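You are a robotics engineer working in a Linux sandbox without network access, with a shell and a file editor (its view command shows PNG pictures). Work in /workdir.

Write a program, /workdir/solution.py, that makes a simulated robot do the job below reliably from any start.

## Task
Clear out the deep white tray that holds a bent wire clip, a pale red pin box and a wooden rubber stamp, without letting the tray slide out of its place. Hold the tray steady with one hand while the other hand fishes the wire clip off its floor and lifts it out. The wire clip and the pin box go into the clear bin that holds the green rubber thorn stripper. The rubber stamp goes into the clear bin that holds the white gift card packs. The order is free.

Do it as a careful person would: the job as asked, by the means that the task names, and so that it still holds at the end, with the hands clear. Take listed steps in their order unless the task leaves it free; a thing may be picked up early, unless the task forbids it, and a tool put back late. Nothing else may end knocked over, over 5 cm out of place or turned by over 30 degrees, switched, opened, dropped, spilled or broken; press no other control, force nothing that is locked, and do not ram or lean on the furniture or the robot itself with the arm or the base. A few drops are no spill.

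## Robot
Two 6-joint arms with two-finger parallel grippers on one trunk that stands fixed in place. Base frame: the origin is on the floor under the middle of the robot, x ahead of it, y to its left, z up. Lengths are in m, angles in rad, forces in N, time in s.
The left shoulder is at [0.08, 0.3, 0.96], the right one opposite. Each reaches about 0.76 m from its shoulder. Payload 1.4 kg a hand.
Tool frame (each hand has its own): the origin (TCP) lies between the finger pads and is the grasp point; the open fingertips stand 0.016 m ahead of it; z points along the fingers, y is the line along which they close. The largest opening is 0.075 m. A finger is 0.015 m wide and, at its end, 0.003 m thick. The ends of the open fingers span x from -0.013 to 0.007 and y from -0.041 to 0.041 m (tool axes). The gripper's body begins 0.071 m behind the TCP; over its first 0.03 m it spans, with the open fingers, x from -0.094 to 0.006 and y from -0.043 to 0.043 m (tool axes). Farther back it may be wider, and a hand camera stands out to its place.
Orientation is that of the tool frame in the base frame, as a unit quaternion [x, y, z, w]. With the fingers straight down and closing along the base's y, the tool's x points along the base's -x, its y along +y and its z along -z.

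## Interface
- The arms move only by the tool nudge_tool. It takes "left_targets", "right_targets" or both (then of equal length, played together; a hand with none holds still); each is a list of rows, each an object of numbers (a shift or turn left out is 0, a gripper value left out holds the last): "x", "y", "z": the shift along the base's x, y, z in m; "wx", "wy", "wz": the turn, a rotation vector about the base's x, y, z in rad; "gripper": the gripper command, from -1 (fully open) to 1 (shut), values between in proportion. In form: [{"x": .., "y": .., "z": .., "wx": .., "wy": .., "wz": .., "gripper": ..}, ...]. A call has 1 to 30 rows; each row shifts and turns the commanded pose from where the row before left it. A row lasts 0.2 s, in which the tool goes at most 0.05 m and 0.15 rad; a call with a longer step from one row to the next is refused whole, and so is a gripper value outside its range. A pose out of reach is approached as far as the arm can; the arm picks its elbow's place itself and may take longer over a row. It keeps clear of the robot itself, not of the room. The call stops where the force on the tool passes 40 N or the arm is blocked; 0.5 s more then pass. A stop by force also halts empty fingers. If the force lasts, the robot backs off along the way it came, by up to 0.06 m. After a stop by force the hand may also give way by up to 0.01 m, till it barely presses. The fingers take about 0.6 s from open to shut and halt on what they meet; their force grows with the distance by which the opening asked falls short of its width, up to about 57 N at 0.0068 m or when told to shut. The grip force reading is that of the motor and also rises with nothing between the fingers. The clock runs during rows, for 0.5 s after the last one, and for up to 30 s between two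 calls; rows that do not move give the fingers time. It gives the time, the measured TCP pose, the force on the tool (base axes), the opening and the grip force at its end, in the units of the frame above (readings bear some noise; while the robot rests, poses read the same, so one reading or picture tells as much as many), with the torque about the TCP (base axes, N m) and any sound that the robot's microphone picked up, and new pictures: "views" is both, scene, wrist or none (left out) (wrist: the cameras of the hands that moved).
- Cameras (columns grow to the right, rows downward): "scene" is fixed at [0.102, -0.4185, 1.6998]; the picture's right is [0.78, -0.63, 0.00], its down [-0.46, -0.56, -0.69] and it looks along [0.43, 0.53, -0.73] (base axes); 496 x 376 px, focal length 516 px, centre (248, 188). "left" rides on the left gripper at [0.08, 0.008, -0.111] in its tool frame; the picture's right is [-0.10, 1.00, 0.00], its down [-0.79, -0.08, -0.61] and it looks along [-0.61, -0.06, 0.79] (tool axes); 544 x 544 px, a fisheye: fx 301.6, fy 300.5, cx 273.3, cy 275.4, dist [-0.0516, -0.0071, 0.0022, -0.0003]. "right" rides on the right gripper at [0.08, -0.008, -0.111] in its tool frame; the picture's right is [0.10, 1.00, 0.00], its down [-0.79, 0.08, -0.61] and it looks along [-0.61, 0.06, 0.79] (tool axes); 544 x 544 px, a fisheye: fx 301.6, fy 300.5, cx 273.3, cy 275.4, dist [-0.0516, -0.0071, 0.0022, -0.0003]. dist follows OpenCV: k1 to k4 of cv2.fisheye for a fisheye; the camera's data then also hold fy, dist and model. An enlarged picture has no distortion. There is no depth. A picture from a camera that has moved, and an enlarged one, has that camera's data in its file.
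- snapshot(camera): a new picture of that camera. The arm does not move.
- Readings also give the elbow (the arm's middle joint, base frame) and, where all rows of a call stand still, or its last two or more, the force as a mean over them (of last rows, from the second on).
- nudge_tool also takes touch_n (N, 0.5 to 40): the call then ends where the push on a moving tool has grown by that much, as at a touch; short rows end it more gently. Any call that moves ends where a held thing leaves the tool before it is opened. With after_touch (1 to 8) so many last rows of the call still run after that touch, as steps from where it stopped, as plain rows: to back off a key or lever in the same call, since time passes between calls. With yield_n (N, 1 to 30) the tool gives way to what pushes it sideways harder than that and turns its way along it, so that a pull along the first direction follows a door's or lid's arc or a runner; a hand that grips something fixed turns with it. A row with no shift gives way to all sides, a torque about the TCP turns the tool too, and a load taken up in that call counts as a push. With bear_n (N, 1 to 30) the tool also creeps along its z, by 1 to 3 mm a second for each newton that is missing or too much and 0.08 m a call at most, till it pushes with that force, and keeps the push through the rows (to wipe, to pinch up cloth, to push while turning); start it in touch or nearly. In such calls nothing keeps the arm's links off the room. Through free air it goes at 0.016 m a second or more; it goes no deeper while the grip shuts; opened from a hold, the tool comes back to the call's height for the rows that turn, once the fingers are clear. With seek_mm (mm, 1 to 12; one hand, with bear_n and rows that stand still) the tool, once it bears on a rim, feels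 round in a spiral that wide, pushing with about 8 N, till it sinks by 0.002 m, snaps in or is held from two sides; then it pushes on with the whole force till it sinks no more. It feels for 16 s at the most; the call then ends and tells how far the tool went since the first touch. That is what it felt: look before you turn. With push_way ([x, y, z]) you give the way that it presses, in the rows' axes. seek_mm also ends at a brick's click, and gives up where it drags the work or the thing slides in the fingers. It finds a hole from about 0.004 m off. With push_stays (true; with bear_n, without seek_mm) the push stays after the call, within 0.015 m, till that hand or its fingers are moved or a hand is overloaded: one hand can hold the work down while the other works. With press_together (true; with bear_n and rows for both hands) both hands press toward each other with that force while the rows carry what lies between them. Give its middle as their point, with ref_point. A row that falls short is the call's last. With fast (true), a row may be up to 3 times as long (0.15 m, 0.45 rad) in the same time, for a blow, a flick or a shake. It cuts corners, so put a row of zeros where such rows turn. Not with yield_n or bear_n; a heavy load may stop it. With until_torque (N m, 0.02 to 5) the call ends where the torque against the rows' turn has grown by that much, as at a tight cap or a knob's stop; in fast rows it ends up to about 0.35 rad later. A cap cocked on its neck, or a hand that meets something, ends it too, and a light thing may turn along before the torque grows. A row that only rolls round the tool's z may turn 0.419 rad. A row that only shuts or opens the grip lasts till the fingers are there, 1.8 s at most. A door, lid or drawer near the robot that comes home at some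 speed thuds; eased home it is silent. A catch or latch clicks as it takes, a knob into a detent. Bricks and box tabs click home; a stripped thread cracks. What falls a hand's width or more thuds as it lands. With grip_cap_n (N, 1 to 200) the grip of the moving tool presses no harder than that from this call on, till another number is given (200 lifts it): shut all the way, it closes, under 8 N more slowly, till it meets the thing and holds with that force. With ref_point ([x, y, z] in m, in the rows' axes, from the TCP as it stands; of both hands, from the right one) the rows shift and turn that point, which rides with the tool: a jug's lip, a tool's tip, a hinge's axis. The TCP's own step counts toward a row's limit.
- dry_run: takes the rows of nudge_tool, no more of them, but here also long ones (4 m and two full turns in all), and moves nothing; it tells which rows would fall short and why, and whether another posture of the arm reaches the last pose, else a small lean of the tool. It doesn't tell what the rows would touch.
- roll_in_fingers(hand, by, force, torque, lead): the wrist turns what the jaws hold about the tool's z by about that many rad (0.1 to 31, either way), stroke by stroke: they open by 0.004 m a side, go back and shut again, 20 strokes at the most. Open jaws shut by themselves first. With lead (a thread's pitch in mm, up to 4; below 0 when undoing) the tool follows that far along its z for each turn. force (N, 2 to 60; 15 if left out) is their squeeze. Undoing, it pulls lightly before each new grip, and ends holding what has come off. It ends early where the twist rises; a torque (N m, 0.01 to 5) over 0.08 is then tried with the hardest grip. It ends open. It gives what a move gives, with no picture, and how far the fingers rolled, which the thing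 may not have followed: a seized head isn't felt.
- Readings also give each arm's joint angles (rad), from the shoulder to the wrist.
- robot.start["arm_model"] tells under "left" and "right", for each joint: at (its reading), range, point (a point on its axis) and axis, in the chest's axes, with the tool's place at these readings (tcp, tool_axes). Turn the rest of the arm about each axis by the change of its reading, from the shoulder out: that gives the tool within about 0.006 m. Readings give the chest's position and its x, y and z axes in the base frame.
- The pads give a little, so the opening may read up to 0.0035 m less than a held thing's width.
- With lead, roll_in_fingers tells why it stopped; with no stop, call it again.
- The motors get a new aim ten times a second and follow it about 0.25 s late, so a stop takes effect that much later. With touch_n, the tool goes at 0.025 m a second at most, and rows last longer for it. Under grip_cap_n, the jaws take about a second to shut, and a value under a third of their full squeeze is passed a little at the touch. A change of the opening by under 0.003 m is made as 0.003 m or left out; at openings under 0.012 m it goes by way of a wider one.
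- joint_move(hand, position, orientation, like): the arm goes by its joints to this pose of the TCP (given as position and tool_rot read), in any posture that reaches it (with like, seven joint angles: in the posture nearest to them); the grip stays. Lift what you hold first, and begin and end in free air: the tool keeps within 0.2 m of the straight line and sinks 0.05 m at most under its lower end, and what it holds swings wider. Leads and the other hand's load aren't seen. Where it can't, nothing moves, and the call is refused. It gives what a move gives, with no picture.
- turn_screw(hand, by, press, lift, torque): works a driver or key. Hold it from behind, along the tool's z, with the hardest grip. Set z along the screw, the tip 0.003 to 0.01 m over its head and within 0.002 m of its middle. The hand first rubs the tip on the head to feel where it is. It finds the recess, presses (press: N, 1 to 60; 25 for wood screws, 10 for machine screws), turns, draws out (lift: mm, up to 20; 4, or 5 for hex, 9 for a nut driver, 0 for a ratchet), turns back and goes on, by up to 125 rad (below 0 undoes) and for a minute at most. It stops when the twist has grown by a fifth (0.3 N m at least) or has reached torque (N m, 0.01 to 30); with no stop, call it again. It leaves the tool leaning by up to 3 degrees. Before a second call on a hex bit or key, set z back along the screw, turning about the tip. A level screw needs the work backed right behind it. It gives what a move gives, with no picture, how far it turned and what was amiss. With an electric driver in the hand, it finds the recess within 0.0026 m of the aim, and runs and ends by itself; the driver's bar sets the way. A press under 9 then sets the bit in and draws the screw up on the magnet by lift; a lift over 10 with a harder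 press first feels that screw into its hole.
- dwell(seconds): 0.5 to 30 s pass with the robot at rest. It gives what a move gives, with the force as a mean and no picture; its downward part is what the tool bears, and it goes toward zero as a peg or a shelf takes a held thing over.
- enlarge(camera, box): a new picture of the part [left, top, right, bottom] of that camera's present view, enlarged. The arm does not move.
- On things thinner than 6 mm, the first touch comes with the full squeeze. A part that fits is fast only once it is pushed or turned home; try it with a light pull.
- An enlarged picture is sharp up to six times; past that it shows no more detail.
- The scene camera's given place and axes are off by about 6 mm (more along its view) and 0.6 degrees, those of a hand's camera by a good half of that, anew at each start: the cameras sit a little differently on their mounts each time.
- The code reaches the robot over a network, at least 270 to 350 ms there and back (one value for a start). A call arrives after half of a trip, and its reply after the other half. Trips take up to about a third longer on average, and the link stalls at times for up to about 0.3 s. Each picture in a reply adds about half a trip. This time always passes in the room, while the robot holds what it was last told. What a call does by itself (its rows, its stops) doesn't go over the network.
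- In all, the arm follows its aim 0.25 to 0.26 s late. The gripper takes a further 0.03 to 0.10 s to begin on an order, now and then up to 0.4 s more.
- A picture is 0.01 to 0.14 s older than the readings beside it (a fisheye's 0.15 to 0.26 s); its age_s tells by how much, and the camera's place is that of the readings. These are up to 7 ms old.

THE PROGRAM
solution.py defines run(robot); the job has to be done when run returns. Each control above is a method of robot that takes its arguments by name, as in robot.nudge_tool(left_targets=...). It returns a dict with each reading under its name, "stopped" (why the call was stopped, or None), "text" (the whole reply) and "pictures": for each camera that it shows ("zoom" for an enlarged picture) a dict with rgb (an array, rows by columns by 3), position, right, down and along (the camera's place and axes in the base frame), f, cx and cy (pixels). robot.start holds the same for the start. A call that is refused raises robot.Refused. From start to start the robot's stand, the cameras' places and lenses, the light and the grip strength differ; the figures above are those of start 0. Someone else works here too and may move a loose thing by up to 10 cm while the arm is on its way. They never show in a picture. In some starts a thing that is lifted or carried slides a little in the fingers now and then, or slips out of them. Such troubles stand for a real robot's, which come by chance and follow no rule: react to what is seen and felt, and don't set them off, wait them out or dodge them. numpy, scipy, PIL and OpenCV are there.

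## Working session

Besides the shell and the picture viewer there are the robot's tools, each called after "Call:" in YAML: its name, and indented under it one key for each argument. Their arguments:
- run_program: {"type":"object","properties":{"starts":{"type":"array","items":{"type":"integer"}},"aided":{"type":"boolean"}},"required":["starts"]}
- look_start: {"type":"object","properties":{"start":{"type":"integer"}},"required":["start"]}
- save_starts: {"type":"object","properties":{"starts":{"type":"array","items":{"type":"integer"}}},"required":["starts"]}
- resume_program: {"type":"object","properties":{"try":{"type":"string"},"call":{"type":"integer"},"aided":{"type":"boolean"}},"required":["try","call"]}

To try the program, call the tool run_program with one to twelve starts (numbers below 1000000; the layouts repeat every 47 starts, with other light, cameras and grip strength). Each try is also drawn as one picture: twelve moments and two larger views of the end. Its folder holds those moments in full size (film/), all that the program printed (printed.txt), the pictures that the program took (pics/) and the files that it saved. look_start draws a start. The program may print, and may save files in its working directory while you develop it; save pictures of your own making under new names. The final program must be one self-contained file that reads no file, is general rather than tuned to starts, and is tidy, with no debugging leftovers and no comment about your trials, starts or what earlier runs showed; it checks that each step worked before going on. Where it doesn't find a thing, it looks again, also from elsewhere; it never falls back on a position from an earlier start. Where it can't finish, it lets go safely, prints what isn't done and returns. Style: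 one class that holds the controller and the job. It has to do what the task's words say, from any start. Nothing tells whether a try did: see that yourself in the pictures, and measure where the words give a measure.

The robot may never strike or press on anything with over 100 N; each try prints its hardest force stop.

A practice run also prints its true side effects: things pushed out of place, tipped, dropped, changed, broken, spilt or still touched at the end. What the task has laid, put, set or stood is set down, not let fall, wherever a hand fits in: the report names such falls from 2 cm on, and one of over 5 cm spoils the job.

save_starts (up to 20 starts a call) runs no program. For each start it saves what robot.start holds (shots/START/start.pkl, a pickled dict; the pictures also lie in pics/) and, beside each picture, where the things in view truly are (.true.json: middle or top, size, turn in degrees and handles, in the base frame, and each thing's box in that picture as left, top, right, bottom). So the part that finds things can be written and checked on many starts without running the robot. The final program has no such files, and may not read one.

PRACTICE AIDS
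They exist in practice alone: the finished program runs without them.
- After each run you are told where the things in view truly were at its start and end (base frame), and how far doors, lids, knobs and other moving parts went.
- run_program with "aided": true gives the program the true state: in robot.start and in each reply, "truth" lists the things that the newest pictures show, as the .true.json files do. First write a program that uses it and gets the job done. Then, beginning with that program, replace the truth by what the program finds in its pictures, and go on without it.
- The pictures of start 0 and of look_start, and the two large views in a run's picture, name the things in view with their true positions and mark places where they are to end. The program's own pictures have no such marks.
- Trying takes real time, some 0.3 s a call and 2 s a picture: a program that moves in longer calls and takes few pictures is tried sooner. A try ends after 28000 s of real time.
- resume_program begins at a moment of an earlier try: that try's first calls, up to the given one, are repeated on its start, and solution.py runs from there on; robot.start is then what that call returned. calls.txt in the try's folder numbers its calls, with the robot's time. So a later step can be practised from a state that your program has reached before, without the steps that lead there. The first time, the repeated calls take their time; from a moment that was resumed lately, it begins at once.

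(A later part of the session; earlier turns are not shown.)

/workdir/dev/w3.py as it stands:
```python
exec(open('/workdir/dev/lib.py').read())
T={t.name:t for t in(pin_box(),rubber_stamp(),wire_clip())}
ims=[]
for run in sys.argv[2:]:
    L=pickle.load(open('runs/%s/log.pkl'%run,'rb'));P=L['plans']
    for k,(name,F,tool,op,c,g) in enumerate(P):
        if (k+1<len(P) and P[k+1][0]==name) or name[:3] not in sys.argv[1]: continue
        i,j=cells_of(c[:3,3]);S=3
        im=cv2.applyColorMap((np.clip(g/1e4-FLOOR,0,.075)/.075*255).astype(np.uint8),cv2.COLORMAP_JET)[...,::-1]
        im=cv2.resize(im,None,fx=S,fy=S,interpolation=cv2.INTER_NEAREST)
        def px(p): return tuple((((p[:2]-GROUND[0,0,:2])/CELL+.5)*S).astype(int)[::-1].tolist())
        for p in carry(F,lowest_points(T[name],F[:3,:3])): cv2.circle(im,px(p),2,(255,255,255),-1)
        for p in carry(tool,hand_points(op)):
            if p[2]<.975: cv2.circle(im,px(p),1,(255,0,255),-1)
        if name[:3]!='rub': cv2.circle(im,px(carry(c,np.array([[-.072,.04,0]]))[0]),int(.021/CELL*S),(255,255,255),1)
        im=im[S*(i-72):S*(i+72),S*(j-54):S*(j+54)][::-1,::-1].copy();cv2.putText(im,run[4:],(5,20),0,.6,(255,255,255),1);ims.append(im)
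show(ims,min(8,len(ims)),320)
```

```bash
cd /workdir && python3 dev/w3.py wirpin 012_start0 012_start1 012_start2 012_start3; for k in 0 2; do echo == $k; sed -n '/^transfer.*clip/,$p' runs/012_start$k/log.txt | grep -v 'outline\|^survey\|^inspect' | cut -c1-170; done | head -190
```

```text
== 0
transfer left right wire clip bin with the thorn stripper t176 call 80
   grips 17 [  7  75 931] h14 t35 o37 w5 c11 | 16 [ 10  77 926] h18 t42 o32 w6 c11 | 15 [ 16  79 924] h28 t28 o24 w4 c8 |
   place 39 [-23  16 912] h-48 t33 perch 0 lean 2 cl 4 9
   place 42 [-21  15 911] h5 t20 perch 0 lean 0 cl 6 29
   place 39 [-19  19 912] h73 t26 perch 0 lean 2 cl 6 11
hold_tray right  t176 call 80
   wall 9 [-74 -82 964] h79 t39
  settle [ -74  -82 1009] calls 2 lack [-0.6 -0.3  4.1] lead [-3.4 -0.5  8.9] [3.1, 1.6, 1.1]
  look 30 right call 84 sc 89 [-0.5 -2.2 -0.3] [-0.4  0.1 -0.3]
  settle [-74 -82 986] calls 1 lack [ 1.1  0.5 -3.7] lead [-2.2  0.   5.1] [5.6, 1.4, 2.1]
  settle [-74 -82 974] calls 2 lack [ 0.9 -0.3  2.7] lead [-2.  -0.4  3. ] [4.6, 1.1, 2.3]
  settle [-74 -82 964] calls 1 lack [ 0.6 -0.4 -1.6] lead [-1.4 -0.7  1.3] [4.0, 1.2, 1.6]
  grip 0 -> 2.7 12.9 moved [-0.7 -0.2 -0.2]
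approach left wire clip bin with the thorn stripper  t201 call 89
  look 31 left call 91 sc 77 [ 1.5 -2.1 -4.3] [-0.1  0.9 -0.4]
   fit wire clip [31, 32] n 12682 [ -2  62 911] yaw -1 lean 0 gap -0 m [81 39] 0.5s err [-1.  2. -0.] y91 t2
   fit wire clip [31, 32, 23, 26] n 1 [ -1  62 911] yaw -1 lean 0 gap -0 m [76 41 77 74] 0.5s err [-1.  2. -0.] y91 t2
  settle [  7  75 998] calls 2 lack [ 0.6 -0.7  1.7] lead [ 0.8 -2.2  7.7] [7.2, -2.9, 3.7]
  look 33 left call 95 sc 72 [-0.2 -0.1 -0.1] [0.  0.1 0. ]
   fit wire clip [33, 34] n 12682 [ -2  62 911] yaw -1 lean 0 gap -0 m [82 37] 0.5s err [-1.  2. -0.] y91 t2
   fit wire clip [33, 34, 31, 32, 23, 26] n 1 [ -1  62 911] yaw -1 lean 0 gap -0 m [75 39 79 40 76 71] 0.7s err [-1.  2. -0.] y91 t2
   grips 16 [  8  77 925] h15 t34 o34 w7 c9 |
pick left wire clip  t213 call 96
  grip 34 -> 34.0 0.0 moved [-0.4  0.2  0.3]
  settle [  8  77 997] calls 0 lack [2.9 0.5 0. ] lead [ 0.9 -2.2  6.7] [4.5, -1.2, 0.9]
  settle [  8  77 965] calls 2 lack [-1.5  0.3 -3.5] lead [-0.7 -0.7 -6.1] [-1.1, 1.2, 0.4]
  settle [  8  77 947] calls 1 lack [ 0.   0.  -2.3] lead [-0.7 -0.7 -8.4] [0.7, -0.3, 2.6]
  settle [  8  77 935] calls 1 lack [-0.1  1.2  2.9] lead [-0.8  0.5 -5.5] [-0.1, -1.1, 1.4]
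  settle [  8  77 925] calls 3 lack [ 1.6 -0.6  0.7] lead [1.4 1.1 7.1] [-0.7, 0.5, -1.3]
   TRUTH clip [547. 125. 914.] -> [545. 125. 918.] 88.0 5
  grip 0 -> 3.2 24.5 moved [0.2 0.6 2.3]
   TRUTH clip [545. 125. 918.] -> [ 543.  126. 1028.] 88.0 6
  look 35 left call 107 sc 73 [ 0.1 -2.6  2.4] [-0.2 -0.3 -0.1]
   fit wire clip [35, 36] n 3000 [  -3   63 1025] yaw -1 lean 9 gap 111 m [81 69] 0.4s err [ 1.  1. -3.] y88 t6
  slid [ 2.2  3.5 -0.5] [ 6.4 -4.  -3. ] w 0.0032
  grip 32 -> 31.8 0.0 moved [ 0.2 -0.   0. ]
set_down left bin with the thorn stripper t243 call 111
   place 39 [-19  18 911] h-39 t32 perch 0 lean 2 cl 5 13
   TRUTH clip [ 544.  126. 1029.] -> [ 535.  296. 1025.] 23.0 5
  tray sc 117 [534.2  67.2] 0.0
  look 38 left call 114 sc 98 [-1.   3.2  0.9] [ 0.2 -0.8  0.2]
   fit wire clip [38, 39] n 3000 [  -1  235 1022] yaw -68 lean 1 gap 111 m [87 75] 0.4s err [ 4. 12.  1.] y23 t5
  slid [-0.9 -1.3  2.8] [1.5 2.2 0.3] w 0.0032
   place 38 [-45 -17 912] h62 t31 perch 0 lean 2 cl 5 9
   TRUTH clip [ 535.  296. 1025.] -> [ 525.  269. 1029.] 125.0 5
   TRUTH clip [ 525.  269. 1029.] -> [526. 265. 961.] 126.0 5
   TRUTH clip [526. 265. 961.] -> [526. 265. 955.] 126.0 5
  settle [-24 214 968] calls 2 lack [0.4 0.2 2.3] lead [ 0.7  0.5 -3.2] [-1.9, 0.2, -0.4]
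   TRUTH clip [526. 265. 955.] -> [527. 266. 937.] 126.0 5
  settle [-24 214 950] calls 1 lack [-0.8 -0.4  2.3] lead [-0.1  0.1 -1. ] [1.3, -0.3, 0.4]
   TRUTH clip [527. 266. 937.] -> [526. 266. 922.] 126.0 5
   TRUTH clip [526. 266. 923.] -> [526. 265. 929.] 126.0 6
  settle [-24 214 938] calls 3 lack [ 0.4  0.  -1.7] lead [-0.4 -0.3  6. ] [11.2, -3.7, 1.6]
   TRUTH clip [526. 265. 929.] -> [527. 265. 925.] 126.0 6
   TRUTH clip [527. 265. 925.] -> [528. 265. 921.] 126.0 6
  settle [-24 214 928] calls 4 lack [-1.1 -0.3 -2.6] lead [-4.3  1.9 -9.9] [-1.9, -1.2, 3.3]
   TRUTH clip [528. 265. 921.] -> [528. 265. 917.] 127.0 1
  grip 17 -> 17.2 0.1 moved [-0.7  0.1 -0.8]
  tray sc 119 [534.1  67.1] 0.1
  look 43 left call 135 sc 95 [-0.8  1.3  1.3] [ 0.  -0.2  0.2]
  look 44 left call 137 sc 30 [0.1 0.  0.7] [ 0.1 -0.1 -0.1]
  look 45 left call 139 sc 101 [-0.1  0.5 -1.5] [0.1 0.2 0.2]
  look 46 left call 141 sc 80 [-0.1 -1.   0.9] [-0.1 -0.  -0.1]
find wire clip bin with the thorn stripper t303 call 141
   fit wire clip [40, 43] n 16632 [-78  -8 914] yaw 26 lean 0 gap -0 m [19 36] 0.5s err [ -56. -200.    0.] y128 t1
   fit wire clip [41, 44, 45, 46] n 11890 [-22 197 912] yaw 38 lean 0 gap 1 m [32 11 29 44] 1.9s err [-12.   6.  -1.] y128 t1
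find pin box bin with the thorn stripper t303 call 141
   fit pin box [40, 43] n 33274 [  1 -15 924] yaw 0 lean 0 gap 0 m [100 107] 0.9s err [ 1. -0. -0.] y0 t0
transfer left right pin box bin with the thorn stripper t303 call 141
   grips 25 [  2 -15 923] h0 t37 o72 w40 c13 | 25 [  2 -15 925] h-0 t38 o70 w40 c13 | -4 [ -6 -14 945] h-40 t49 o26 w24 c-1 |
approach left pin box bin with the thorn stripper  t303 call 141
  look 47 left call 143 sc 98 [-1.  -0.2 -0.6] [ 0.  -0.2  0.1]
   fit pin box [47, 48] n 31690 [ -1 -15 924] yaw 180 lean 0 gap 0 m [ 48 100] 1.0s err [-1.  0. -0.] y0 t0
   fit pin box [47, 48, 40, 43] n 1 [  2 -15 924] yaw 0 lean 0 gap 0 m [ 48 100 100 107] 0.8s err [ 2. -0. -0.] y0 t0
  settle [  2 -15 998] calls 1 lack [-0.9  0.7  3.2] lead [-0.9 -0.3 -0. ] [9.7, -6.4, 4.2]
  look 49 left call 146 sc 95 [-1.1 -0.6 -2.3] [ 0.2  0.3 -0.1]
   fit pin box [49, 50] n 31690 [ -3 -15 924] yaw 180 lean 0 gap 0 m [30 84] 1.1s err [-3. -0. -0.] y0 t0
   fit pin box [49, 50, 47, 48, 40, 43] n 1 [  1 -15 924] yaw 0 lean 0 gap 0 m [ 27  84  48 100 100 107] 1.1s err [ 1. -0. -0.] y0 t0
   grips 25 [  4 -15 923] h0 t42 o71 w40 c13 |
pick left pin box  t319 call 147
  grip 71 -> 71.9 0.1 moved [0. 0. 0.]
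  settle [  4 -15 993] calls 2 lack [0.6 1.3 0.3] lead [-1.  -0.4  6.6] [5.8, -3.9, 3.1]
  settle [  4 -15 963] calls 1 lack [ 0.7  1.  -0.4] lead [-0.2  0.6  6.2] [5.1, -3.2, 0.8]
  settle [  4 -15 945] calls 1 lack [ 0.5 -0.6 -0.2] lead [ 0.3 -0.1  6. ] [5.1, -4.1, 1.7]
  settle [  4 -15 933] calls 2 lack [ 0.4  0.2 -3.3] lead [ 0.5  0.1 -2. ] [-8.5, 5.5, -2.7]
  settle [  4 -15 923] calls 2 lack [ 0.5  0.3 -0.1] lead [-0.1  1.6 -6.5] [-3.0, 1.7, 0.5]
  grip 0 -> 39.4 12.1 moved [ 0.   0.5 -1.5]
   TRUTH box [539.  55. 924.] -> [ 536.   56. 1035.] 0.0 1
  look 51 left call 159 sc 80 [-0.5 -1.3  0.4] [ 0.  -0.1 -0.2]
   fit pin box [51, 52] n 3000 [   0  -13 1032] yaw 2 lean 5 gap 104 m [67 54] 0.7s err [ 2.  1. -3.] y0 t1
  slid [1.2 1.4 1.9] [-2.   3.4 -0.8] w 0.0394
set_down left bin with the thorn stripper t345 call 160
   place 16 [-15   0 938] h75 t47 perch 13 lean 2 cl -0 8
   TRUTH box [ 537.   56. 1035.] -> [ 569.  277. 1015.] 75.0 12
  tray sc 104 [534.1  67.1] 0.1
   TRUTH box [ 569.  277. 1015.] -> [ 568.  278. 1020.] 75.0 11
  look 54 left call 164 sc 23 [-0.1  0.   1. ] [-0.  -0.1 -0. ]
   fit pin box [54, 55] n 3000 [  27  211 1016] yaw 76 lean 9 gap 89 m [68  0] 0.7s err [-2.  3. -4.] y75 t11
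  slid [ 1.9 -0.3  0.6] [ 0.5  2.9 -0.3] w 0.0394
   place 17 [-15  -2 937] h75 t50 perch 12 lean 1 cl -0 10
   TRUTH box [ 567.  279. 1020.] -> [ 569.  282. 1012.] 74.0 11
   TRUTH box [ 569.  282. 1012.] -> [558. 276. 977.] 75.0 9
   TRUTH box [558. 276. 977.] -> [557. 276. 967.] 75.0 8
   TRUTH box [557. 276. 967.] -> [559. 277. 975.] 76.0 8
   TRUTH box [559. 277. 975.] -> [560. 277. 979.] 76.0 9
  settle [  8 216 972] calls 4 lack [-13.3   3.1  -6.5] lead [ 0.2  2.1 -0.2] [1.8, -1.2, 0.4]
   TRUTH box [560. 277. 979.] -> [ 570.  276. 1012.] 75.0 12
  look 56 left call 173 sc 23 [0. 0. 0.] [0. 0. 0.]
   fit pin box [56, 57] n 3000 [  30  211 1008] yaw 75 lean 8 gap 80 m [67  0] 0.8s err [-1.  5. -4.] y75 t12
  slid [-0.3 -0.2  0.7] [ 0.2 -0.   0.4] w 0.0394
   place -10 [ 40  -2 972] h-61 t47 perch 46 lean 2 cl -0 22
   TRUTH box [ 570.  276. 1012.] -> [ 567.  278. 1029.] 73.0 12
   TRUTH box [ 567.  278. 1029.] -> [ 597.  286. 1054.] -60.0 21
   TRUTH box [ 597.  286. 1054.] -> [ 598.  292. 1003.] -61.0 13
   TRUTH box [ 598.  292. 1003.] -> [ 601.  290. 1002.] -61.0 12
   TRUTH box [ 601.  290. 1002.] -> [ 599.  289. 1014.] -61.0 11
   TRUTH box [ 599.  289. 1014.] -> [ 599.  289. 1006.] -61.0 11
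  settle [  61  211 1007] calls 4 lack [ 0.5 -0.1  0.9] lead [ 1.  -2.   0.7] [-0.8, 0.6, -0.8]
   TRUTH box [ 599.  289. 1006.] -> [599. 289. 981.] -61.0 8
   TRUTH box [599. 289. 981.] -> [600. 290. 993.] -61.0 8
  settle [ 61 211 989] calls 2 lack [-0.9 -0.7 -3.2] lead [-0.1 -3.1  6.3] [3.0, 0.9, -0.3]
   TRUTH box [600. 290. 993.] -> [597. 289. 984.] -61.0 6
   TRUTH box [597. 289. 984.] -> [599. 290. 980.] -61.0 5
  settle [ 61 211 977] calls 2 lack [-0.4 -0.5 -2. ] lead [ 1.5 -2.7 -1.7] [3.1, 2.1, 1.6]
   TRUTH box [599. 290. 980.] -> [600. 289. 954.] -61.0 4
   TRUTH box [600. 289. 954.] -> [600. 288. 970.] -61.0 5
   TRUTH box [598. 287. 971.] -> [598. 287. 964.] -61.0 5
  settle [ 61 211 967] calls 4 lack [1.  0.7 3.5] lead [ 2.  -1.   8.3] [-5.1, -1.0, -2.2]
   TRUTH box [598. 287. 964.] -> [596. 287. 941.] -60.0 18
  grip 53 -> 53.4 0.0 moved [0.9 0.6 3.6]
  tray sc 110 [534.2  67.2] 0.0
  look 61 left call 197 sc 90 [1.4 1.  1.2] [-0.1 -0.3  0.2]
  look 62 left call 199 sc 29 [ 0.1 -0.   0.4] [-0.  -0.1 -0. ]
  look 63 left call 201 sc 88 [-0.6  0.8 -0.4] [-0.2  0.2  0.1]
  look 64 left call 203 sc 77 [ 0.4 -0.5  0.7] [-0.  -0.1 -0.1]
find wire clip bin with the thorn stripper t431 call 203
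   fit wire clip [58, 61] n 16632 [-84 -95 914] yaw -152 lean 0 gap -0 m [15 15] 0.6s err [ -81. -295.    0.] y128 t1
   fit wire clip [59, 62, 63, 64] n 11890 [-23 198 912] yaw 38 lean 0 gap 1 m [36 17 27 42] 2.3s err [-12.   7.  -1.] y128 t1
find pin box bin with the thorn stripper t431 call 203
   fit pin box [58, 61] n 33264 [ -50 -163  924] yaw 95 lean 0 gap 0 m [-24 -20] 1.1s err [-106. -380.  -16.] y-63 t18
   fit pin box [59, 62, 63, 64] n 23770 [ 63 221 924] yaw -59 lean 0 gap 0 m [75 88 24 78] 3.7s err [  7.   4. -16.] y-63 t18
END t444 [np.True_, np.True_, np.True_]
== 2
transfer left right wire clip bin with the thorn stripper t165 call 75
   grips 17 [  8  76 928] h16 t39 o37 w6 c12 | 17 [  7  75 931] h15 t35 o33 w5 c11 | 16 [ 12  77 925] h22 t31 o29 w5 c9 |
   place 32 [ -2 -14 911] h-79 t38 perch 0 lean 0 cl 906 12
   place 32 [-32 -22 911] h-71 t16 perch 0 lean 0 cl 906 12
   place 32 [-13 -28 912] h-20 t34 perch 0 lean 1 cl 906 9
hold_tray right  t165 call 75
   wall 9 [-74 -83 964] h75 t30
  settle [ -74  -83 1009] calls 2 lack [-0.9 -0.7  4.6] lead [-3.5  3.   9.8] [-0.9, -0.8, -2.7]
  look 30 right call 79 sc 93 [ 0.1 -1.9  0.5] [-0.3 -0.1 -0.2]
  settle [-74 -83 986] calls 2 lack [ 0.9  0.5 -1.5] lead [-1.8  3.3  4.3] [-5.2, -1.9, -4.0]
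  settle [-74 -83 974] calls 1 lack [-0.  -0.6 -3.3] lead [-1.8  2.7  1. ] [5.7, 2.7, 2.1]
  settle [-74 -83 964] calls 1 lack [ 0.7 -0.2  0.8] lead [-1.1  2.5  1.8] [2.7, 1.3, 1.6]
  grip 0 -> 2.8 13.1 moved [-0.   2.2  1. ]
approach left wire clip bin with the thorn stripper  t190 call 84
  look 31 left call 86 sc 70 [ 3.6 -2.2 -3.4] [ 0.2  0.3 -0.2]
   fit wire clip [31, 32] n 12682 [ -1  61 911] yaw -0 lean 0 gap -0 m [90 85] 0.6s err [-2.  2. -0.] y91 t2
   fit wire clip [31, 32, 23, 26] n 1 [ -1  62 910] yaw -0 lean 0 gap -1 m [89 83 77 82] 0.5s err [-1.  2. -1.] y91 t2
  settle [  8  76 998] calls 2 lack [ 1.1 -0.9  2.4] lead [-0.2 -1.7  8.3] [-0.7, 1.6, -2.3]
  look 33 left call 90 sc 64 [ 0.6 -0.4 -1.1] [0.  0.2 0. ]
   fit wire clip [33, 34] n 12682 [ -2  62 911] yaw -1 lean 0 gap -0 m [86 84] 0.6s err [-2.  3. -0.] y91 t2
   fit wire clip [33, 34, 31, 32, 23, 26] n 1 [ -1  62 910] yaw -0 lean 0 gap -1 m [84 83 90 85 75 82] 0.7s err [-1.  3. -1.] y91 t2
   grips 17 [ 13  78 924] h22 t36 o30 w6 c10 |
pick left wire clip  t201 call 91
  grip 30 -> 30.1 0.1 moved [ 0.8 -0.4  0.7]
  settle [ 13  78 995] calls 2 lack [ 0.5  0.1 -0.5] lead [ 2.   1.7 -4.5] [-2.3, 0.6, -0.2]
  settle [ 13  78 964] calls 4 lack [ 0.8 -1.4 -5.5] lead [ 0.5 -1.1  1.3] [-4.2, 1.9, -2.7]
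  settle [ 13  78 946] calls 1 lack [-0.5  0.4 -2.6] lead [-0.  -0.7 -1.4] [-4.7, 2.7, -1.4]
  settle [ 13  78 934] calls 2 lack [-1.1  0.9 -2.1] lead [ 0.  -0.1  0.7] [-3.9, 2.7, -2.0]
  settle [ 13  78 924] calls 3 lack [0.  0.2 1. ] lead [ 1.3 -0.7  7.4] [1.1, -1.2, -1.0]
   TRUTH clip [545.  76. 915.] -> [542.  75. 915.] 82.0 2
  grip 0 -> 2.8 24.1 moved [ 0.3 -0.7  0.2]
   TRUTH clip [542.  75. 915.] -> [ 547.   76. 1027.] 83.0 6
  look 35 left call 107 sc 61 [ 1.1 -0.4  1.9] [-0.2 -0.4 -0. ]
   fit wire clip [35, 36] n 3000 [   2   63 1023] yaw -7 lean 7 gap 111 m [84 57] 0.4s err [ 2.  1. -0.] y83 t6
  slid [ 1.1  1.5 -2.4] [4.  0.1 5.3] w 0.0028
  grip 32 -> 31.8 0.0 moved [0. 0. 0.]
set_down left bin with the thorn stripper t237 call 111
   place 33 [  5   2 911] h-71 t37 perch 0 lean 2 cl 11 9
   TRUTH clip [ 547.   76. 1027.] -> [ 557.  224. 1033.] -8.0 22
  tray sc 123 [534.4  22. ] 0.3
  look 38 left call 114 sc 105 [-2.8  2.2  0.4] [ 0.   0.  -0.1]
   fit wire clip [38, 39] n 3000 [  29  209 1030] yaw -104 lean 26 gap 110 m [91 54] 0.5s err [ 2. -5. -3.] y-8 t22
  slid [-2.  -1.   3.1] [ 1.5 -1.9  0.2] w 0.0028
   place 33 [  5   3 911] h-70 t34 perch 0 lean 1 cl 9 10
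   TRUTH clip [ 557.  224. 1033.] -> [529. 235. 984.] -10.0 3
   TRUTH clip [529. 235. 984.] -> [557. 231. 946.] -11.0 4
```

View /workdir/view/m.png

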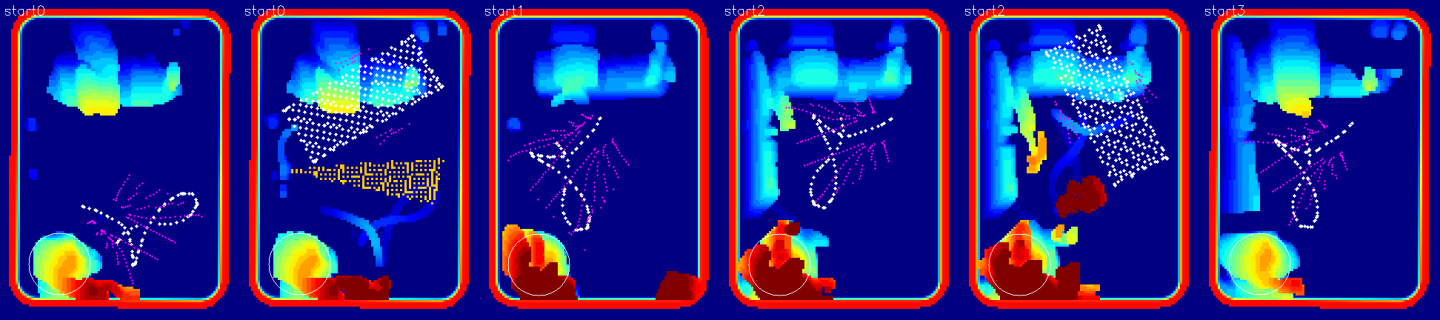

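```bash
cd /workdir; ls; ls src dev; wc -l src/*.py; cat src/f_job.py
```

```text
dev
main.py
pics
runs
shots
solution.py
src
src_old
src_v2
start0
view
dev:
V.pkl
Z.pkl
allr.pkl
base.py
build.sh
cam.py
clip.pkl
dbg.py
fit.py
kin.py
lib.py
mont.py
mount.pkl
off.pkl
p1.py
p2.py
p3.py
summ.py
t1.py
t10.py
t11.py
t12.py
t13.py
t2.py
t3.py
t4.py
t5.py
t6.py
t7.py
t8.py
t9.py
tail_exp1.py
tail_exp2.py
tail_exp3.py
u1.py
u10.py
u2.py
u3.py
u4.py
u5.py
u6.py
u7.py
u8.py
u9.py
v1.py
v2.py
v3.py
v4.py
v5.py
v6.py
v7.py
v8.py
v9.py
w1.py
w2.py
w3.py

src:
a_geo.py
b_things.py
c_pic.py
c_things.py
d_arm.py
e_plan.py
f_job.py
z_run.py
  103 src/a_geo.py
   91 src/b_things.py
  201 src/c_pic.py
  134 src/c_things.py
   65 src/d_arm.py
  202 src/e_plan.py
  476 src/f_job.py
    2 src/z_run.py
 1274 total
# ---------------------------------------------------------------- the controller and the job

class Setback(Exception):
    """A step that did not work."""


class TrayJob:
    ROUNDS = 6
    # Spread of the errors of an arm: its joints, its stand (shift, turn), its tool (shift, turn).
    ARM_ERRORS = np.r_[np.radians([1.2, 2.5, 2.8, 3.0, 1.5, 3.0]), [0.009] * 3, np.radians([0.5] * 3),
                       [0.0015] * 3, np.radians([0.5] * 3)]
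    TRAY_ERRORS = np.r_[0.005, 0.005, 0.012, np.radians([0.6, 0.6, 1.5])]
    # How far a thing may shift and turn in the fingers, in the tool's axes.
    SLIDE = np.array([0.008, 0.003, 0.008, 0.12, 0.3, 0.12])
    RELEASE = 0.013
    WALL_OPENING = 0.032

    def __init__(self, robot):
        self.robot, self.state = robot, robot.start
        self.rng = np.random.default_rng(0)
        self.hands = self.left, self.right = self.new_hand("left", 1), self.new_hand("right", -1)
        self.scene = view_of(robot.start["pictures"]["scene"])
        self.containers = [SimpleNamespace(**shape, frame=None, contents=np.zeros((0, 3)))
                           for shape in (TRAY, TOOL_BIN, CARD_BIN)]
        self.tray, tool_bin, card_bin = self.containers
        self.things = stamp, self.clip, box = rubber_stamp(), wire_clip(), pin_box()
        self.errands = (card_bin, [stamp]), (tool_bin, [self.clip, box])
        self.holder = None

    def new_hand(self, side, sign):
        start = self.robot.start
        chain = arm_chain(start["arm_model"][side], pose(start["chest position"], np.transpose(start["chest axes"])))
        tool = pose(start[side + "_position"], Rotation.from_quat(start[side + "_tool_rot"]).as_matrix())
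        hand = SimpleNamespace(
            side=side, sign=sign, chain=chain, model=chain, errors=np.zeros(18), cast=None, load=None,
            covariance=np.diag(self.ARM_ERRORS ** 2), mount=inv(tool) @ view_of(start["pictures"][side]).frame)
        hand.aim = self.joints(hand)
        return hand

    # ------------------------------------------------------------ moving

    def joints(self, hand):
        return np.array(self.state[hand.side + "_joint angles"])[hand.chain.moving]

    def where(self, hand):
        return forward(hand.model, self.joints(hand))[0]

    def aimed(self, hand):
        return forward(hand.model, hand.aim)[0]

    def width(self, hand):
        return self.state[hand.side + "_grip_width"]

    def send(self, hand, aims, opening=None, **options):
        """Plays these joint aims as rows."""
        frames = forward(hand.chain, np.vstack([hand.aim, aims]))[0]
        rows = []
        for step in step_between(frames[:-1], frames[1:]):
            count = int(max(norm(step[:3]) / 0.049, norm(step[3:]) / 0.149)) + 1
            rows += [dict(zip(("x", "y", "z", "wx", "wy", "wz"), (step / count).tolist())) for _ in range(count)]
        if opening is not None:
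            rows[0]["gripper"] = float(np.clip(1 - 2 * opening / FULL_OPENING, -1, 1))
        for first in range(0, len(rows), 30):
            self.state = self.robot.nudge_tool(**{hand.side + "_targets": rows[first:first + 30]}, **options)
            if self.state["stopped"] or any("out of reach" in key for key in self.state):
                hand.aim = self.joints(hand)
                raise Setback(f"the {hand.side} arm stopped: {self.state['stopped'] or 'out of reach'}")
        hand.aim = aims[-1]

    def move(self, hand, *goals, pace=0.04, opening=None):
        """Straight lines through the goals, which are true poses of the tool."""
        path = [self.aimed(hand)]
        for goal in goals:
            step = step_between(path[-1], goal)
            count = int(max(norm(step[:3]) / pace, norm(step[3:]) / min(0.12, 5 * pace))) + 1
            path.extend(nudged(path[-1], np.linspace(0, step, count + 1)[1:]))
        self.send(hand, inverse(hand.model, leaned(hand.model, np.array(path[1:])), HOME)[0], opening)

    def settle(self, hand, goal, tolerance=0.0025, press=0.012):
        """Leads the soft arm by as much as it trails, downward by press at most.  Gives what is still lacking."""
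        goal = leaned(hand.model, goal[None])[0]
        limit = np.repeat([0.015, 0.07], 3)
        for _ in range(4):
            error = step_between(self.where(hand), goal)
            if norm(error[:3]) < tolerance and norm(error[3:]) < 15 * tolerance:
                break
            lead = np.clip(step_between(self.where(hand), self.aimed(hand)), -limit, limit)
            lead[2] = max(lead[2], -press)
            self.move(hand, nudged(goal, lead), pace=np.clip(norm(error[:3]) / 4, 0.004, 0.015))
        return goal[:3, 3] - self.where(hand)[:3, 3]

    def lower(self, hand, goal, press=0.012):
        """Comes down on the goal by stages, and ends where something is in the way.  Gives the height left."""
        for height in (0.04, 0.022, 0.01):
            if self.where(hand)[2, 3] > goal[2, 3] + height + 0.006:
                lack = self.settle(hand, raised(goal, height), 0.004)
                if max(norm(lack[:2]), -lack[2]) > 0.007:
                    return height - lack[2]
        return -self.settle(hand, goal, press=press)[2]

    def above(self, hand, tool):
        """The pose raised until the hand and its load clear all that stands on the table."""
        points = hand_points(FULL_OPENING)
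        if hand.load:
            points = np.vstack([points, carry(hand.held, hand.load.corners)])
        for _ in range(2):
            tool = raised(tool, max(SAFE_HEIGHT - carry(leaned(hand.model, tool[None]), points)[..., 2].min(), 0))
        return tool

    def rise(self, hand):
        if self.above(hand, self.where(hand))[2, 3] > self.where(hand)[2, 3] + 0.01:
            self.move(hand, self.above(hand, self.aimed(hand)), pace=0.015)

    def travel(self, hand, tool, pace=0.04, opening=None):
        """Up, and across to above the pose."""
        self.rise(hand)
        self.move(hand, self.above(hand, tool), pace=pace, opening=opening)

    def grip(self, hand, opening, force=None):
        self.send(hand, hand.aim[None], opening, **({"grip_cap_n": force} if force else {}))
        return self.width(hand)

    def park(self, hand):
        rest = pose([0.35, 0.3 * hand.sign, TABLE + 0.16], tool_axes(0.0, 45.0))
        if norm(step_between(self.aimed(hand), rest)) > 0.05:
            if self.where(hand)[0, 3] > TABLE_EDGE:
                self.rise(hand)
            self.move(hand, rest, opening=FULL_OPENING)

    # ------------------------------------------------------------ looking

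    def zoom(self, point, radius):
        """The scene camera's enlarged picture of a place, with the forearms blanked out."""
        height, width = self.scene.rgb.shape[:2]
        half = max(radius * self.scene.focal[0] / norm(point - self.scene.frame[:3, 3]) / height, 1 / 12)
        half = min(half, 0.5) * np.array([width, height])
        middle = np.clip(project(self.scene, point), half, [width, height] - half)
        box = [int(round(value)) for value in (*(middle - half), *(middle + half))]
        view = view_of(self.robot.enlarge(camera="scene", box=box)["pictures"]["zoom"], self.scene.frame)
        view.cast = self.scene.cast
        for hand in self.hands:
            wrist = (self.where(hand) @ [0, 0, -0.19, 1])[:3]
            for spot in np.linspace(self.state[hand.side + "_elbow"], wrist, 12):
                size = 0.055 * view.focal[0] / norm(spot - view.frame[:3, 3])
                cv2.circle(view.rgb, project(view, spot).clip(-9999, 9999).astype(int).tolist(), int(size), (np.nan,) * 3, -1)
        return view

    def look(self, hand):
        """A picture from the hand's camera."""
        self.send(hand, hand.aim[None], views="wrist")
        picture = self.state["pictures"][hand.side]
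        if hand.cast is None:
            pictures = (self.robot.start["pictures"][hand.side], picture)
            hand.mount = pose(-fit_fingers([view_of(each, hand.mount) for each in pictures])) @ hand.mount
        view, spots = view_of(picture, self.where(hand) @ hand.mount), TABLE_SPOTS
        view.anchored = self.tray.frame is not None and self.anchor(hand, view)
        if view.anchored:
            spots = spots[~inside(self.tray, spots, -0.01) & ~behind_wall(self.tray, view.frame[:3, 3], spots, -0.01)]
        if hand.cast is None:
            hand.cast = colour_cast(view, spots)
        view.cast = hand.cast
        return view

    def anchor(self, hand, view):
        """Corrects the model of the arm, and the view's place, by the tray's rim if the view shows it."""
        tray = self.tray.frame
        cameras = [forward(corrected(hand.chain, hand.errors + change), self.joints(hand))[0] @ hand.mount
                   for change in 1e-5 * np.eye(18)]
        effect = step_between(tray, view.frame @ inv(cameras) @ tray).T / 1e-5
        hand.covariance[:6, :6] += np.radians(0.25) ** 2 * np.eye(6)
        fit = fit_rim(view, tray, effect @ hand.covariance @ effect.T, self.rng)
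        if fit.score < 40:
            return False
        rows = fit.jacobian[fit.seen] @ effect
        gain = hand.covariance @ rows.T @ inv(rows @ hand.covariance @ rows.T + 4 * np.eye(len(rows)))
        hand.errors = hand.errors + gain @ fit.jacobian[fit.seen] @ fit.step
        hand.covariance = hand.covariance - gain @ rows @ hand.covariance
        hand.model = corrected(hand.chain, hand.errors)
        view.frame = self.where(hand) @ hand.mount
        return True

    def look_from(self, hand, eye, sights):
        """Takes the hand's camera to near the eye, turned so that the sights show above the fingers."""
        axes = tool_axes(*grid(np.arange(-90, 91, 15.0), np.arange(20, 71, 10.0), np.arange(-120, 121, 30.0)).T)
        tools = pose(eye - axes @ hand.mount[:3, 3], axes)
        lift = np.maximum(SAFE_HEIGHT + 0.01 - carry(tools, hand_points(FULL_OPENING))[..., 2].min(-1), 0)
        tools = raised(tools, lift)
        joints, spare = inverse(hand.model, tools, hand.aim)
        rays = carry(inv(tools @ hand.mount), np.vstack(sights))
        rays /= norm(rays, axis=-1, keepdims=True)
        missed = (ramp(rays[..., 2], 0.75, 0.5) + ramp(rays[..., 1], -0.2, 0.2)).mean(-1)
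        cost = missed + 0.03 * norm(joints - hand.aim, axis=1) + 5 * lift + 10 * ramp(spare, 0.2, -0.5)
        self.move(hand, tools[cost.argmin()], opening=FULL_OPENING)
        return self.look(hand)

    # ------------------------------------------------------------ finding

    def guesses(self, container, others):
        """Where the container may be: at its last place, or where the scene camera or a hand's camera shows it."""
        if container.frame is not None:
            yield container.frame
        marks = () if container is self.tray and container.frame is not None else container.marks
        for hand in (None, *self.hands):
            if hand:
                middle = np.array([*WORK_MIDDLE, TABLE])
                view = self.look_from(hand, middle + [-0.15, 0.12 * hand.sign, 0.36], [TABLE_SPOTS[::97]])
                self.park(hand)
            else:
                view = self.scene = view_of(self.robot.snapshot(camera="scene")["pictures"]["scene"], self.scene.frame)
                view.cast = colour_cast(view, TABLE_SPOTS)
            yaws = np.arange(-90, 90, 3.0)
            yield find_outline([view], container, WORK_MIDDLE, WORK_REACH, yaws, 0.002, marks, others).frame

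    def outline_near(self, container, frame, views):
        return find_outline(views, container, frame[:2, 3], np.full(2, 0.02), yaw_of(frame) + np.arange(-8, 9) / 2, 0.001)

    def survey(self):
        """Parks the hands and finds the tray and the bins."""
        for hand in self.hands:
            self.park(hand)
        for count, container in enumerate(self.containers):
            for guess in self.guesses(container, self.containers[:count]):
                view = self.zoom(guess[:3, 3], norm(container.half) + 0.015)
                found = self.outline_near(container, guess, [view])
                if found.score > 0.38:
                    break
            else:
                raise Setback(f"the {container.name} was not found")
            if container is self.tray:
                self.fit_tray(view, found.frame)
            else:
                container.frame = found.frame
            container.views = [view]

    def fit_tray(self, view, guess):
        """Places the tray by its rim.  It stands level, so the first fit also corrects the scene camera."""
        errors = self.TRAY_ERRORS * (1 if self.tray.frame is None else np.array([1, 1, 0.02, 0.02, 0.02, 1]))
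        fit = fit_rim(view, guess, np.diag(errors ** 2), self.rng)
        seen = nudged(guess, fit.step) if fit.score > 30 else guess
        self.tray.frame = pose([*seen[:2, 3], self.tray.rim], about_z(yaw_of(seen)))
        view.frame = self.scene.frame = self.tray.frame @ inv(seen) @ self.scene.frame

    def inspect(self, hand, container):
        """Looks into the tray, and from three sides into the bin to learn what stands in it."""
        side = np.array([1, hand.sign, 1])
        in_tray, in_bin = (carry(each.frame, grid([-1, 0, 1], [-1, 0, 1], [-1]) * [*each.half, 0.03])
                           for each in (self.tray, container))
        for eye in ([-0.07, 0.13, 0.2], [-0.12, 0.04, 0.23]):
            view = self.look_from(hand, self.tray.frame[:3, 3] + side * eye, [in_tray])
            if view.anchored:
                break
        else:
            raise Setback(f"the {hand.side} camera does not show the tray where it was")
        self.tray.views.append(view)
        for eye, sights in (([-0.06, -0.13, 0.155], [in_bin]), ([-0.17, 0, 0.125], [in_bin, in_bin, in_tray]),
                            ([-0.02, 0.13, 0.145], [in_bin, in_bin, in_tray])):
            container.views.append(self.look_from(hand, container.frame[:3, 3] + side * eye, sights))
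        container.frame = self.outline_near(container, container.frame, container.views).frame
        container.contents = carry(inv(container.frame), contents_of(container, [view, *container.views], self.tray))

    def search(self, thing, views, spots, former=()):
        """The best match for the thing, lying at one of the spots or where it last was among them."""
        seeds = lying_poses(thing, spots, np.arange(0, 360, 15.0))
        if thing.frame is not None and norm(spots[:, :2] - thing.frame[:2, 3], axis=1).min() < 0.02:
            seeds = np.concatenate([seeds, [thing.frame] * 10])
        return fit_thing(thing, views, seeds, lambda frames: unrest(thing, frames), self.tray, self.rng, former)

    def find_in_tray(self, thing):
        fit = self.search(thing, self.tray.views, floor_spots(self.tray, 0.01))
        if fit.matches.mean() < 0.4:
            return False
        thing.frame, thing.views, thing.done = fit.frame, self.tray.views, False
        return True

    def find(self, thing, container):
        """Looks for the thing in the tray, in its bin, and all about them."""
        views = container.views + self.tray.views
        if self.find_in_tray(thing):
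            thing.former = views
            return
        low, high = np.sort([self.tray.frame[:2, 3], container.frame[:2, 3]], 0) + [[-0.1, -0.19], [0.12, 0.19]]
        about = grid(*map(np.arange, low, high, [0.012] * 2), [FLOOR])
        for spots, count in ((floor_spots(container, 0.01), len(container.views)), (about, len(views))):
            fit = self.search(thing, views[:count], spots, thing.former[:count])
            if np.sort(fit.matches)[-3:].sum() > 0.8:
                thing.frame, thing.views = fit.frame, views[:count]
                thing.done = inside(container, fit.frame[:3, 3], 0.005) and fit.frame[2, 3] < container.rim - 0.005
                return
        if not thing.done:
            raise Setback(f"the {thing.name} was not found")

    def recheck(self, hand, thing):
        """Takes a closer look at the thing and places it anew.  False if it has been moved."""
        fresh = [self.look(hand), self.zoom(thing.frame[:3, 3], 0.14)]
        spots = grid(*[np.arange(-0.12, 0.121, 0.01)] * 2, [FLOOR]) + thing.frame[:3, 3] * [1, 1, 0]
        spots = spots[inside(self.tray, spots, 0.02) == inside(self.tray, thing.frame[:3, 3])]
        anew = self.search(thing, fresh, spots)
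        kept = fit_thing(thing, fresh + thing.views, thing.frame[None], lambda frames: unrest(thing, frames),
                         self.tray, self.rng)
        if anew.matches.sum() > max(kept.matches[:2].sum(), 0) + 0.3:
            thing.frame, thing.views = anew.frame, fresh
            return False
        thing.frame, thing.views = kept.frame, fresh + thing.views
        return True

    def ground(self, without=None):
        """The model of what a hand must keep clear of."""
        clouds = [carry(container.frame, container.contents) for container in self.containers]
        clouds += [cloud_of(thing) for thing in self.things if thing.frame is not None and thing is not without]
        if self.holder:
            clouds.append(carry(self.where(self.holder), hand_points(np.linspace(0, 0.02, 3))).reshape(-1, 3))
        return ground_of(self.containers, clouds)

    # ------------------------------------------------------------ the steps of the job

    def choose_place(self, hand, thing, held, width, container):
        ground = self.ground(without=thing)
        later = [other for each, things in self.errands if each is container
                 for other in things if other is not thing and not other.done and other.frame is not None]
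        spare = spare_places(later[0], container, ground) if later else None
        return plan_place(hand, thing, held, width + self.RELEASE, container, ground, spare, self.rng)

    def choose_grip(self, hand, thing, container):
        """The grip with which the thing can best be both taken and set down in the container."""
        sector = facing(hand.model, thing.frame) + np.array([-70, 70])
        grips = plan_grips(hand, thing, sector, self.ground(), self.ground(without=thing), self.rng)
        grips = [grip for grip in grips if grip.score > max(grips[0].score - 0.008, -0.012)]
        grips = [grip for k, grip in enumerate(grips) if all(abs(grip.heading - g.heading) > 20 for g in grips[:k])]
        if not grips:
            raise Setback(f"there is no room to grip the {thing.name}")
        if len(grips) > 1:
            for grip in grips:
                place = self.choose_place(hand, thing, inv(grip.tool) @ thing.frame, grip.width, container)
                grip.score += 0.5 * place.score
        return max(grips, key=lambda grip: grip.score)

    def hold_tray(self, hand, grip):
        """Pinches the tray's wall, out of the way of the other hand's grip."""
        avoid = carry(raised(grip.tool, np.array([0, 0.05, 0.1])), hand_points(grip.opening)).reshape(-1, 3)
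        hold = plan_wall_grip(hand, self.tray, self.WALL_OPENING, self.ground(), avoid)
        if hold.score < -0.01:
            raise Setback("there is no room to hold the tray")
        self.travel(hand, hold.tool, opening=self.WALL_OPENING)
        self.settle(hand, raised(hold.tool, 0.045), 0.006)
        if not self.look(hand).anchored:
            raise Setback(f"the {hand.side} camera does not show the tray where it was")
        self.holder = hand
        if self.lower(hand, hold.tool) > 0.007:
            raise Setback("the hand did not get down over the tray's wall")
        if not EMPTY < self.grip(hand, 0, 10) < 0.009:
            raise Setback("the fingers did not close on the tray's wall")
        self.doubt_tray()

    def release_tray(self):
        if self.holder:
            hand = self.holder
            self.grip(hand, self.WALL_OPENING)
            self.holder = None
            self.park(hand)
            self.doubt_tray()

    def doubt_tray(self):
        """Lets the next look correct the arms more freely, for a touch may have shifted the tray."""
        for hand in self.hands:
            hand.covariance[6:12, 6:12] += np.diag(np.r_[[0.002] * 3, np.radians([0.5] * 3)] ** 2)

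    def approach(self, hand, thing, container, grip):
        """Comes down to just over the thing, and follows it if it is moved meanwhile.  Gives the final grip."""
        for _ in range(4):
            self.travel(hand, grip.tool, opening=grip.opening)
            if self.recheck(hand, thing):
                self.settle(hand, raised(grip.tool, max(0.048, self.tray.rim + 0.028 - grip.tool[2, 3])), 0.006)
                if self.recheck(hand, thing):
                    sector = grip.heading + np.array([-8, 8])
                    return plan_grips(hand, thing, sector, self.ground(), self.ground(without=thing), self.rng)[0]
            grip = self.choose_grip(hand, thing, container)
        raise Setback(f"the {thing.name} does not stay where it is")

    def pick(self, hand, thing, grip):
        self.grip(hand, grip.opening)
        self.settle(hand, raised(grip.tool, self.where(hand)[2, 3] - grip.tool[2, 3]), 0.005)
        if self.lower(hand, grip.tool) > 0.006:
            raise Setback(f"the hand did not get down to the {thing.name}")
        hand.held = inv(self.where(hand)) @ thing.frame
        width = self.grip(hand, 0, thing.squeeze)
        if width < EMPTY or abs(width - grip.width) > 0.009:
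            self.grip(hand, grip.opening)
            raise Setback(f"the fingers missed the {thing.name}")
        hand.load = thing
        self.rise(hand)
        self.check_load(hand)

    def check_load(self, hand):
        """Sees how the thing now sits in the fingers."""
        thing = hand.load
        views = [self.look(hand), self.zoom(self.where(hand)[:3, 3] - 0.04 * UP, 0.14)]
        if self.width(hand) < EMPTY:
            raise Setback(f"the {thing.name} slipped out of the fingers")
        tool = self.where(hand)

        def slid(frames):
            return 0.01 * ((step_between(np.eye(4), inv(tool) @ frames @ inv(hand.held)) / self.SLIDE) ** 2).sum(-1)

        seeds = tool @ nudged(np.eye(4), 1.3 * self.SLIDE * self.rng.normal(size=(3000, 6))) @ hand.held
        fit = fit_thing(thing, views, seeds, slid, self.tray, self.rng)
        if fit.matches.sum() > 0.4:
            hand.held = inv(tool) @ fit.frame

    def set_down(self, hand, container):
        """Carries the load over the container, lowers it until it rests, and lets go."""
        thing = hand.load
        self.travel(hand, self.choose_place(hand, thing, hand.held, self.width(hand), container).tool, 0.025)
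        self.fit_tray(self.zoom(self.tray.frame[:3, 3], 0.16), self.tray.frame)
        for allowed in (0.012, 0.018, 0.03):
            self.rise(hand)
            self.check_load(hand)
            place = self.choose_place(hand, thing, hand.held, self.width(hand), container)
            self.travel(hand, place.tool, 0.02)
            if self.lower(hand, raised(place.tool, -min(place.perch, 0.008)), press=0.008) < allowed:
                break
            blocked = carry(inv(container.frame) @ self.where(hand) @ hand.held, thing.points)
            container.contents = np.vstack([container.contents, blocked[blocked[:, 2] < blocked[:, 2].min() + 0.002]])
        else:
            raise Setback(f"something is in the way of the {thing.name}")
        thing.frame = self.where(hand) @ hand.held
        self.grip(hand, self.width(hand) + self.RELEASE + 0.001)
        hand.load = None
        self.rise(hand)

    def transfer(self, hand, other, thing, container):
        thing.tries += 1
        grip = self.choose_grip(hand, thing, container)
        if thing is self.clip and inside(self.tray, thing.frame[:3, 3]):
            self.hold_tray(other, grip)
        self.pick(hand, thing, self.approach(hand, thing, container, grip))
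        self.release_tray()
        self.set_down(hand, container)

    def fill(self, container, things):
        """Takes the things to their bin one by one, and looks after each where they all are."""
        for _ in range(len(things) + 2):
            self.survey()
            hand, other = self.hands if container.frame[1, 3] > self.tray.frame[1, 3] else self.hands[::-1]
            self.inspect(hand, container)
            for thing in self.things:
                if any(thing is each for each in things):
                    self.find(thing, container)
                elif not thing.done:
                    self.find_in_tray(thing)
            waiting = [thing for thing in things if not thing.done]
            if not waiting:
                return
            self.transfer(hand, other, min(waiting, key=lambda thing: thing.tries // 2), container)

    def let_go(self):
        """Frees both hands; a load goes back into the tray."""
        self.release_tray()
        for hand in self.hands:
            if hand.load and self.grip(hand, 0, hand.load.squeeze) > EMPTY:
                self.set_down(hand, self.tray)
            hand.load = None

    def run(self):
        for _ in range(self.ROUNDS):
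            for container, things in self.errands:
                try:
                    self.let_go()
                    if not all(thing.done for thing in things):
                        self.fill(container, things)
                except Setback as setback:
                    print(f"Setback: {setback}.")
        self.let_go()
        for hand in self.hands:
            self.park(hand)
```

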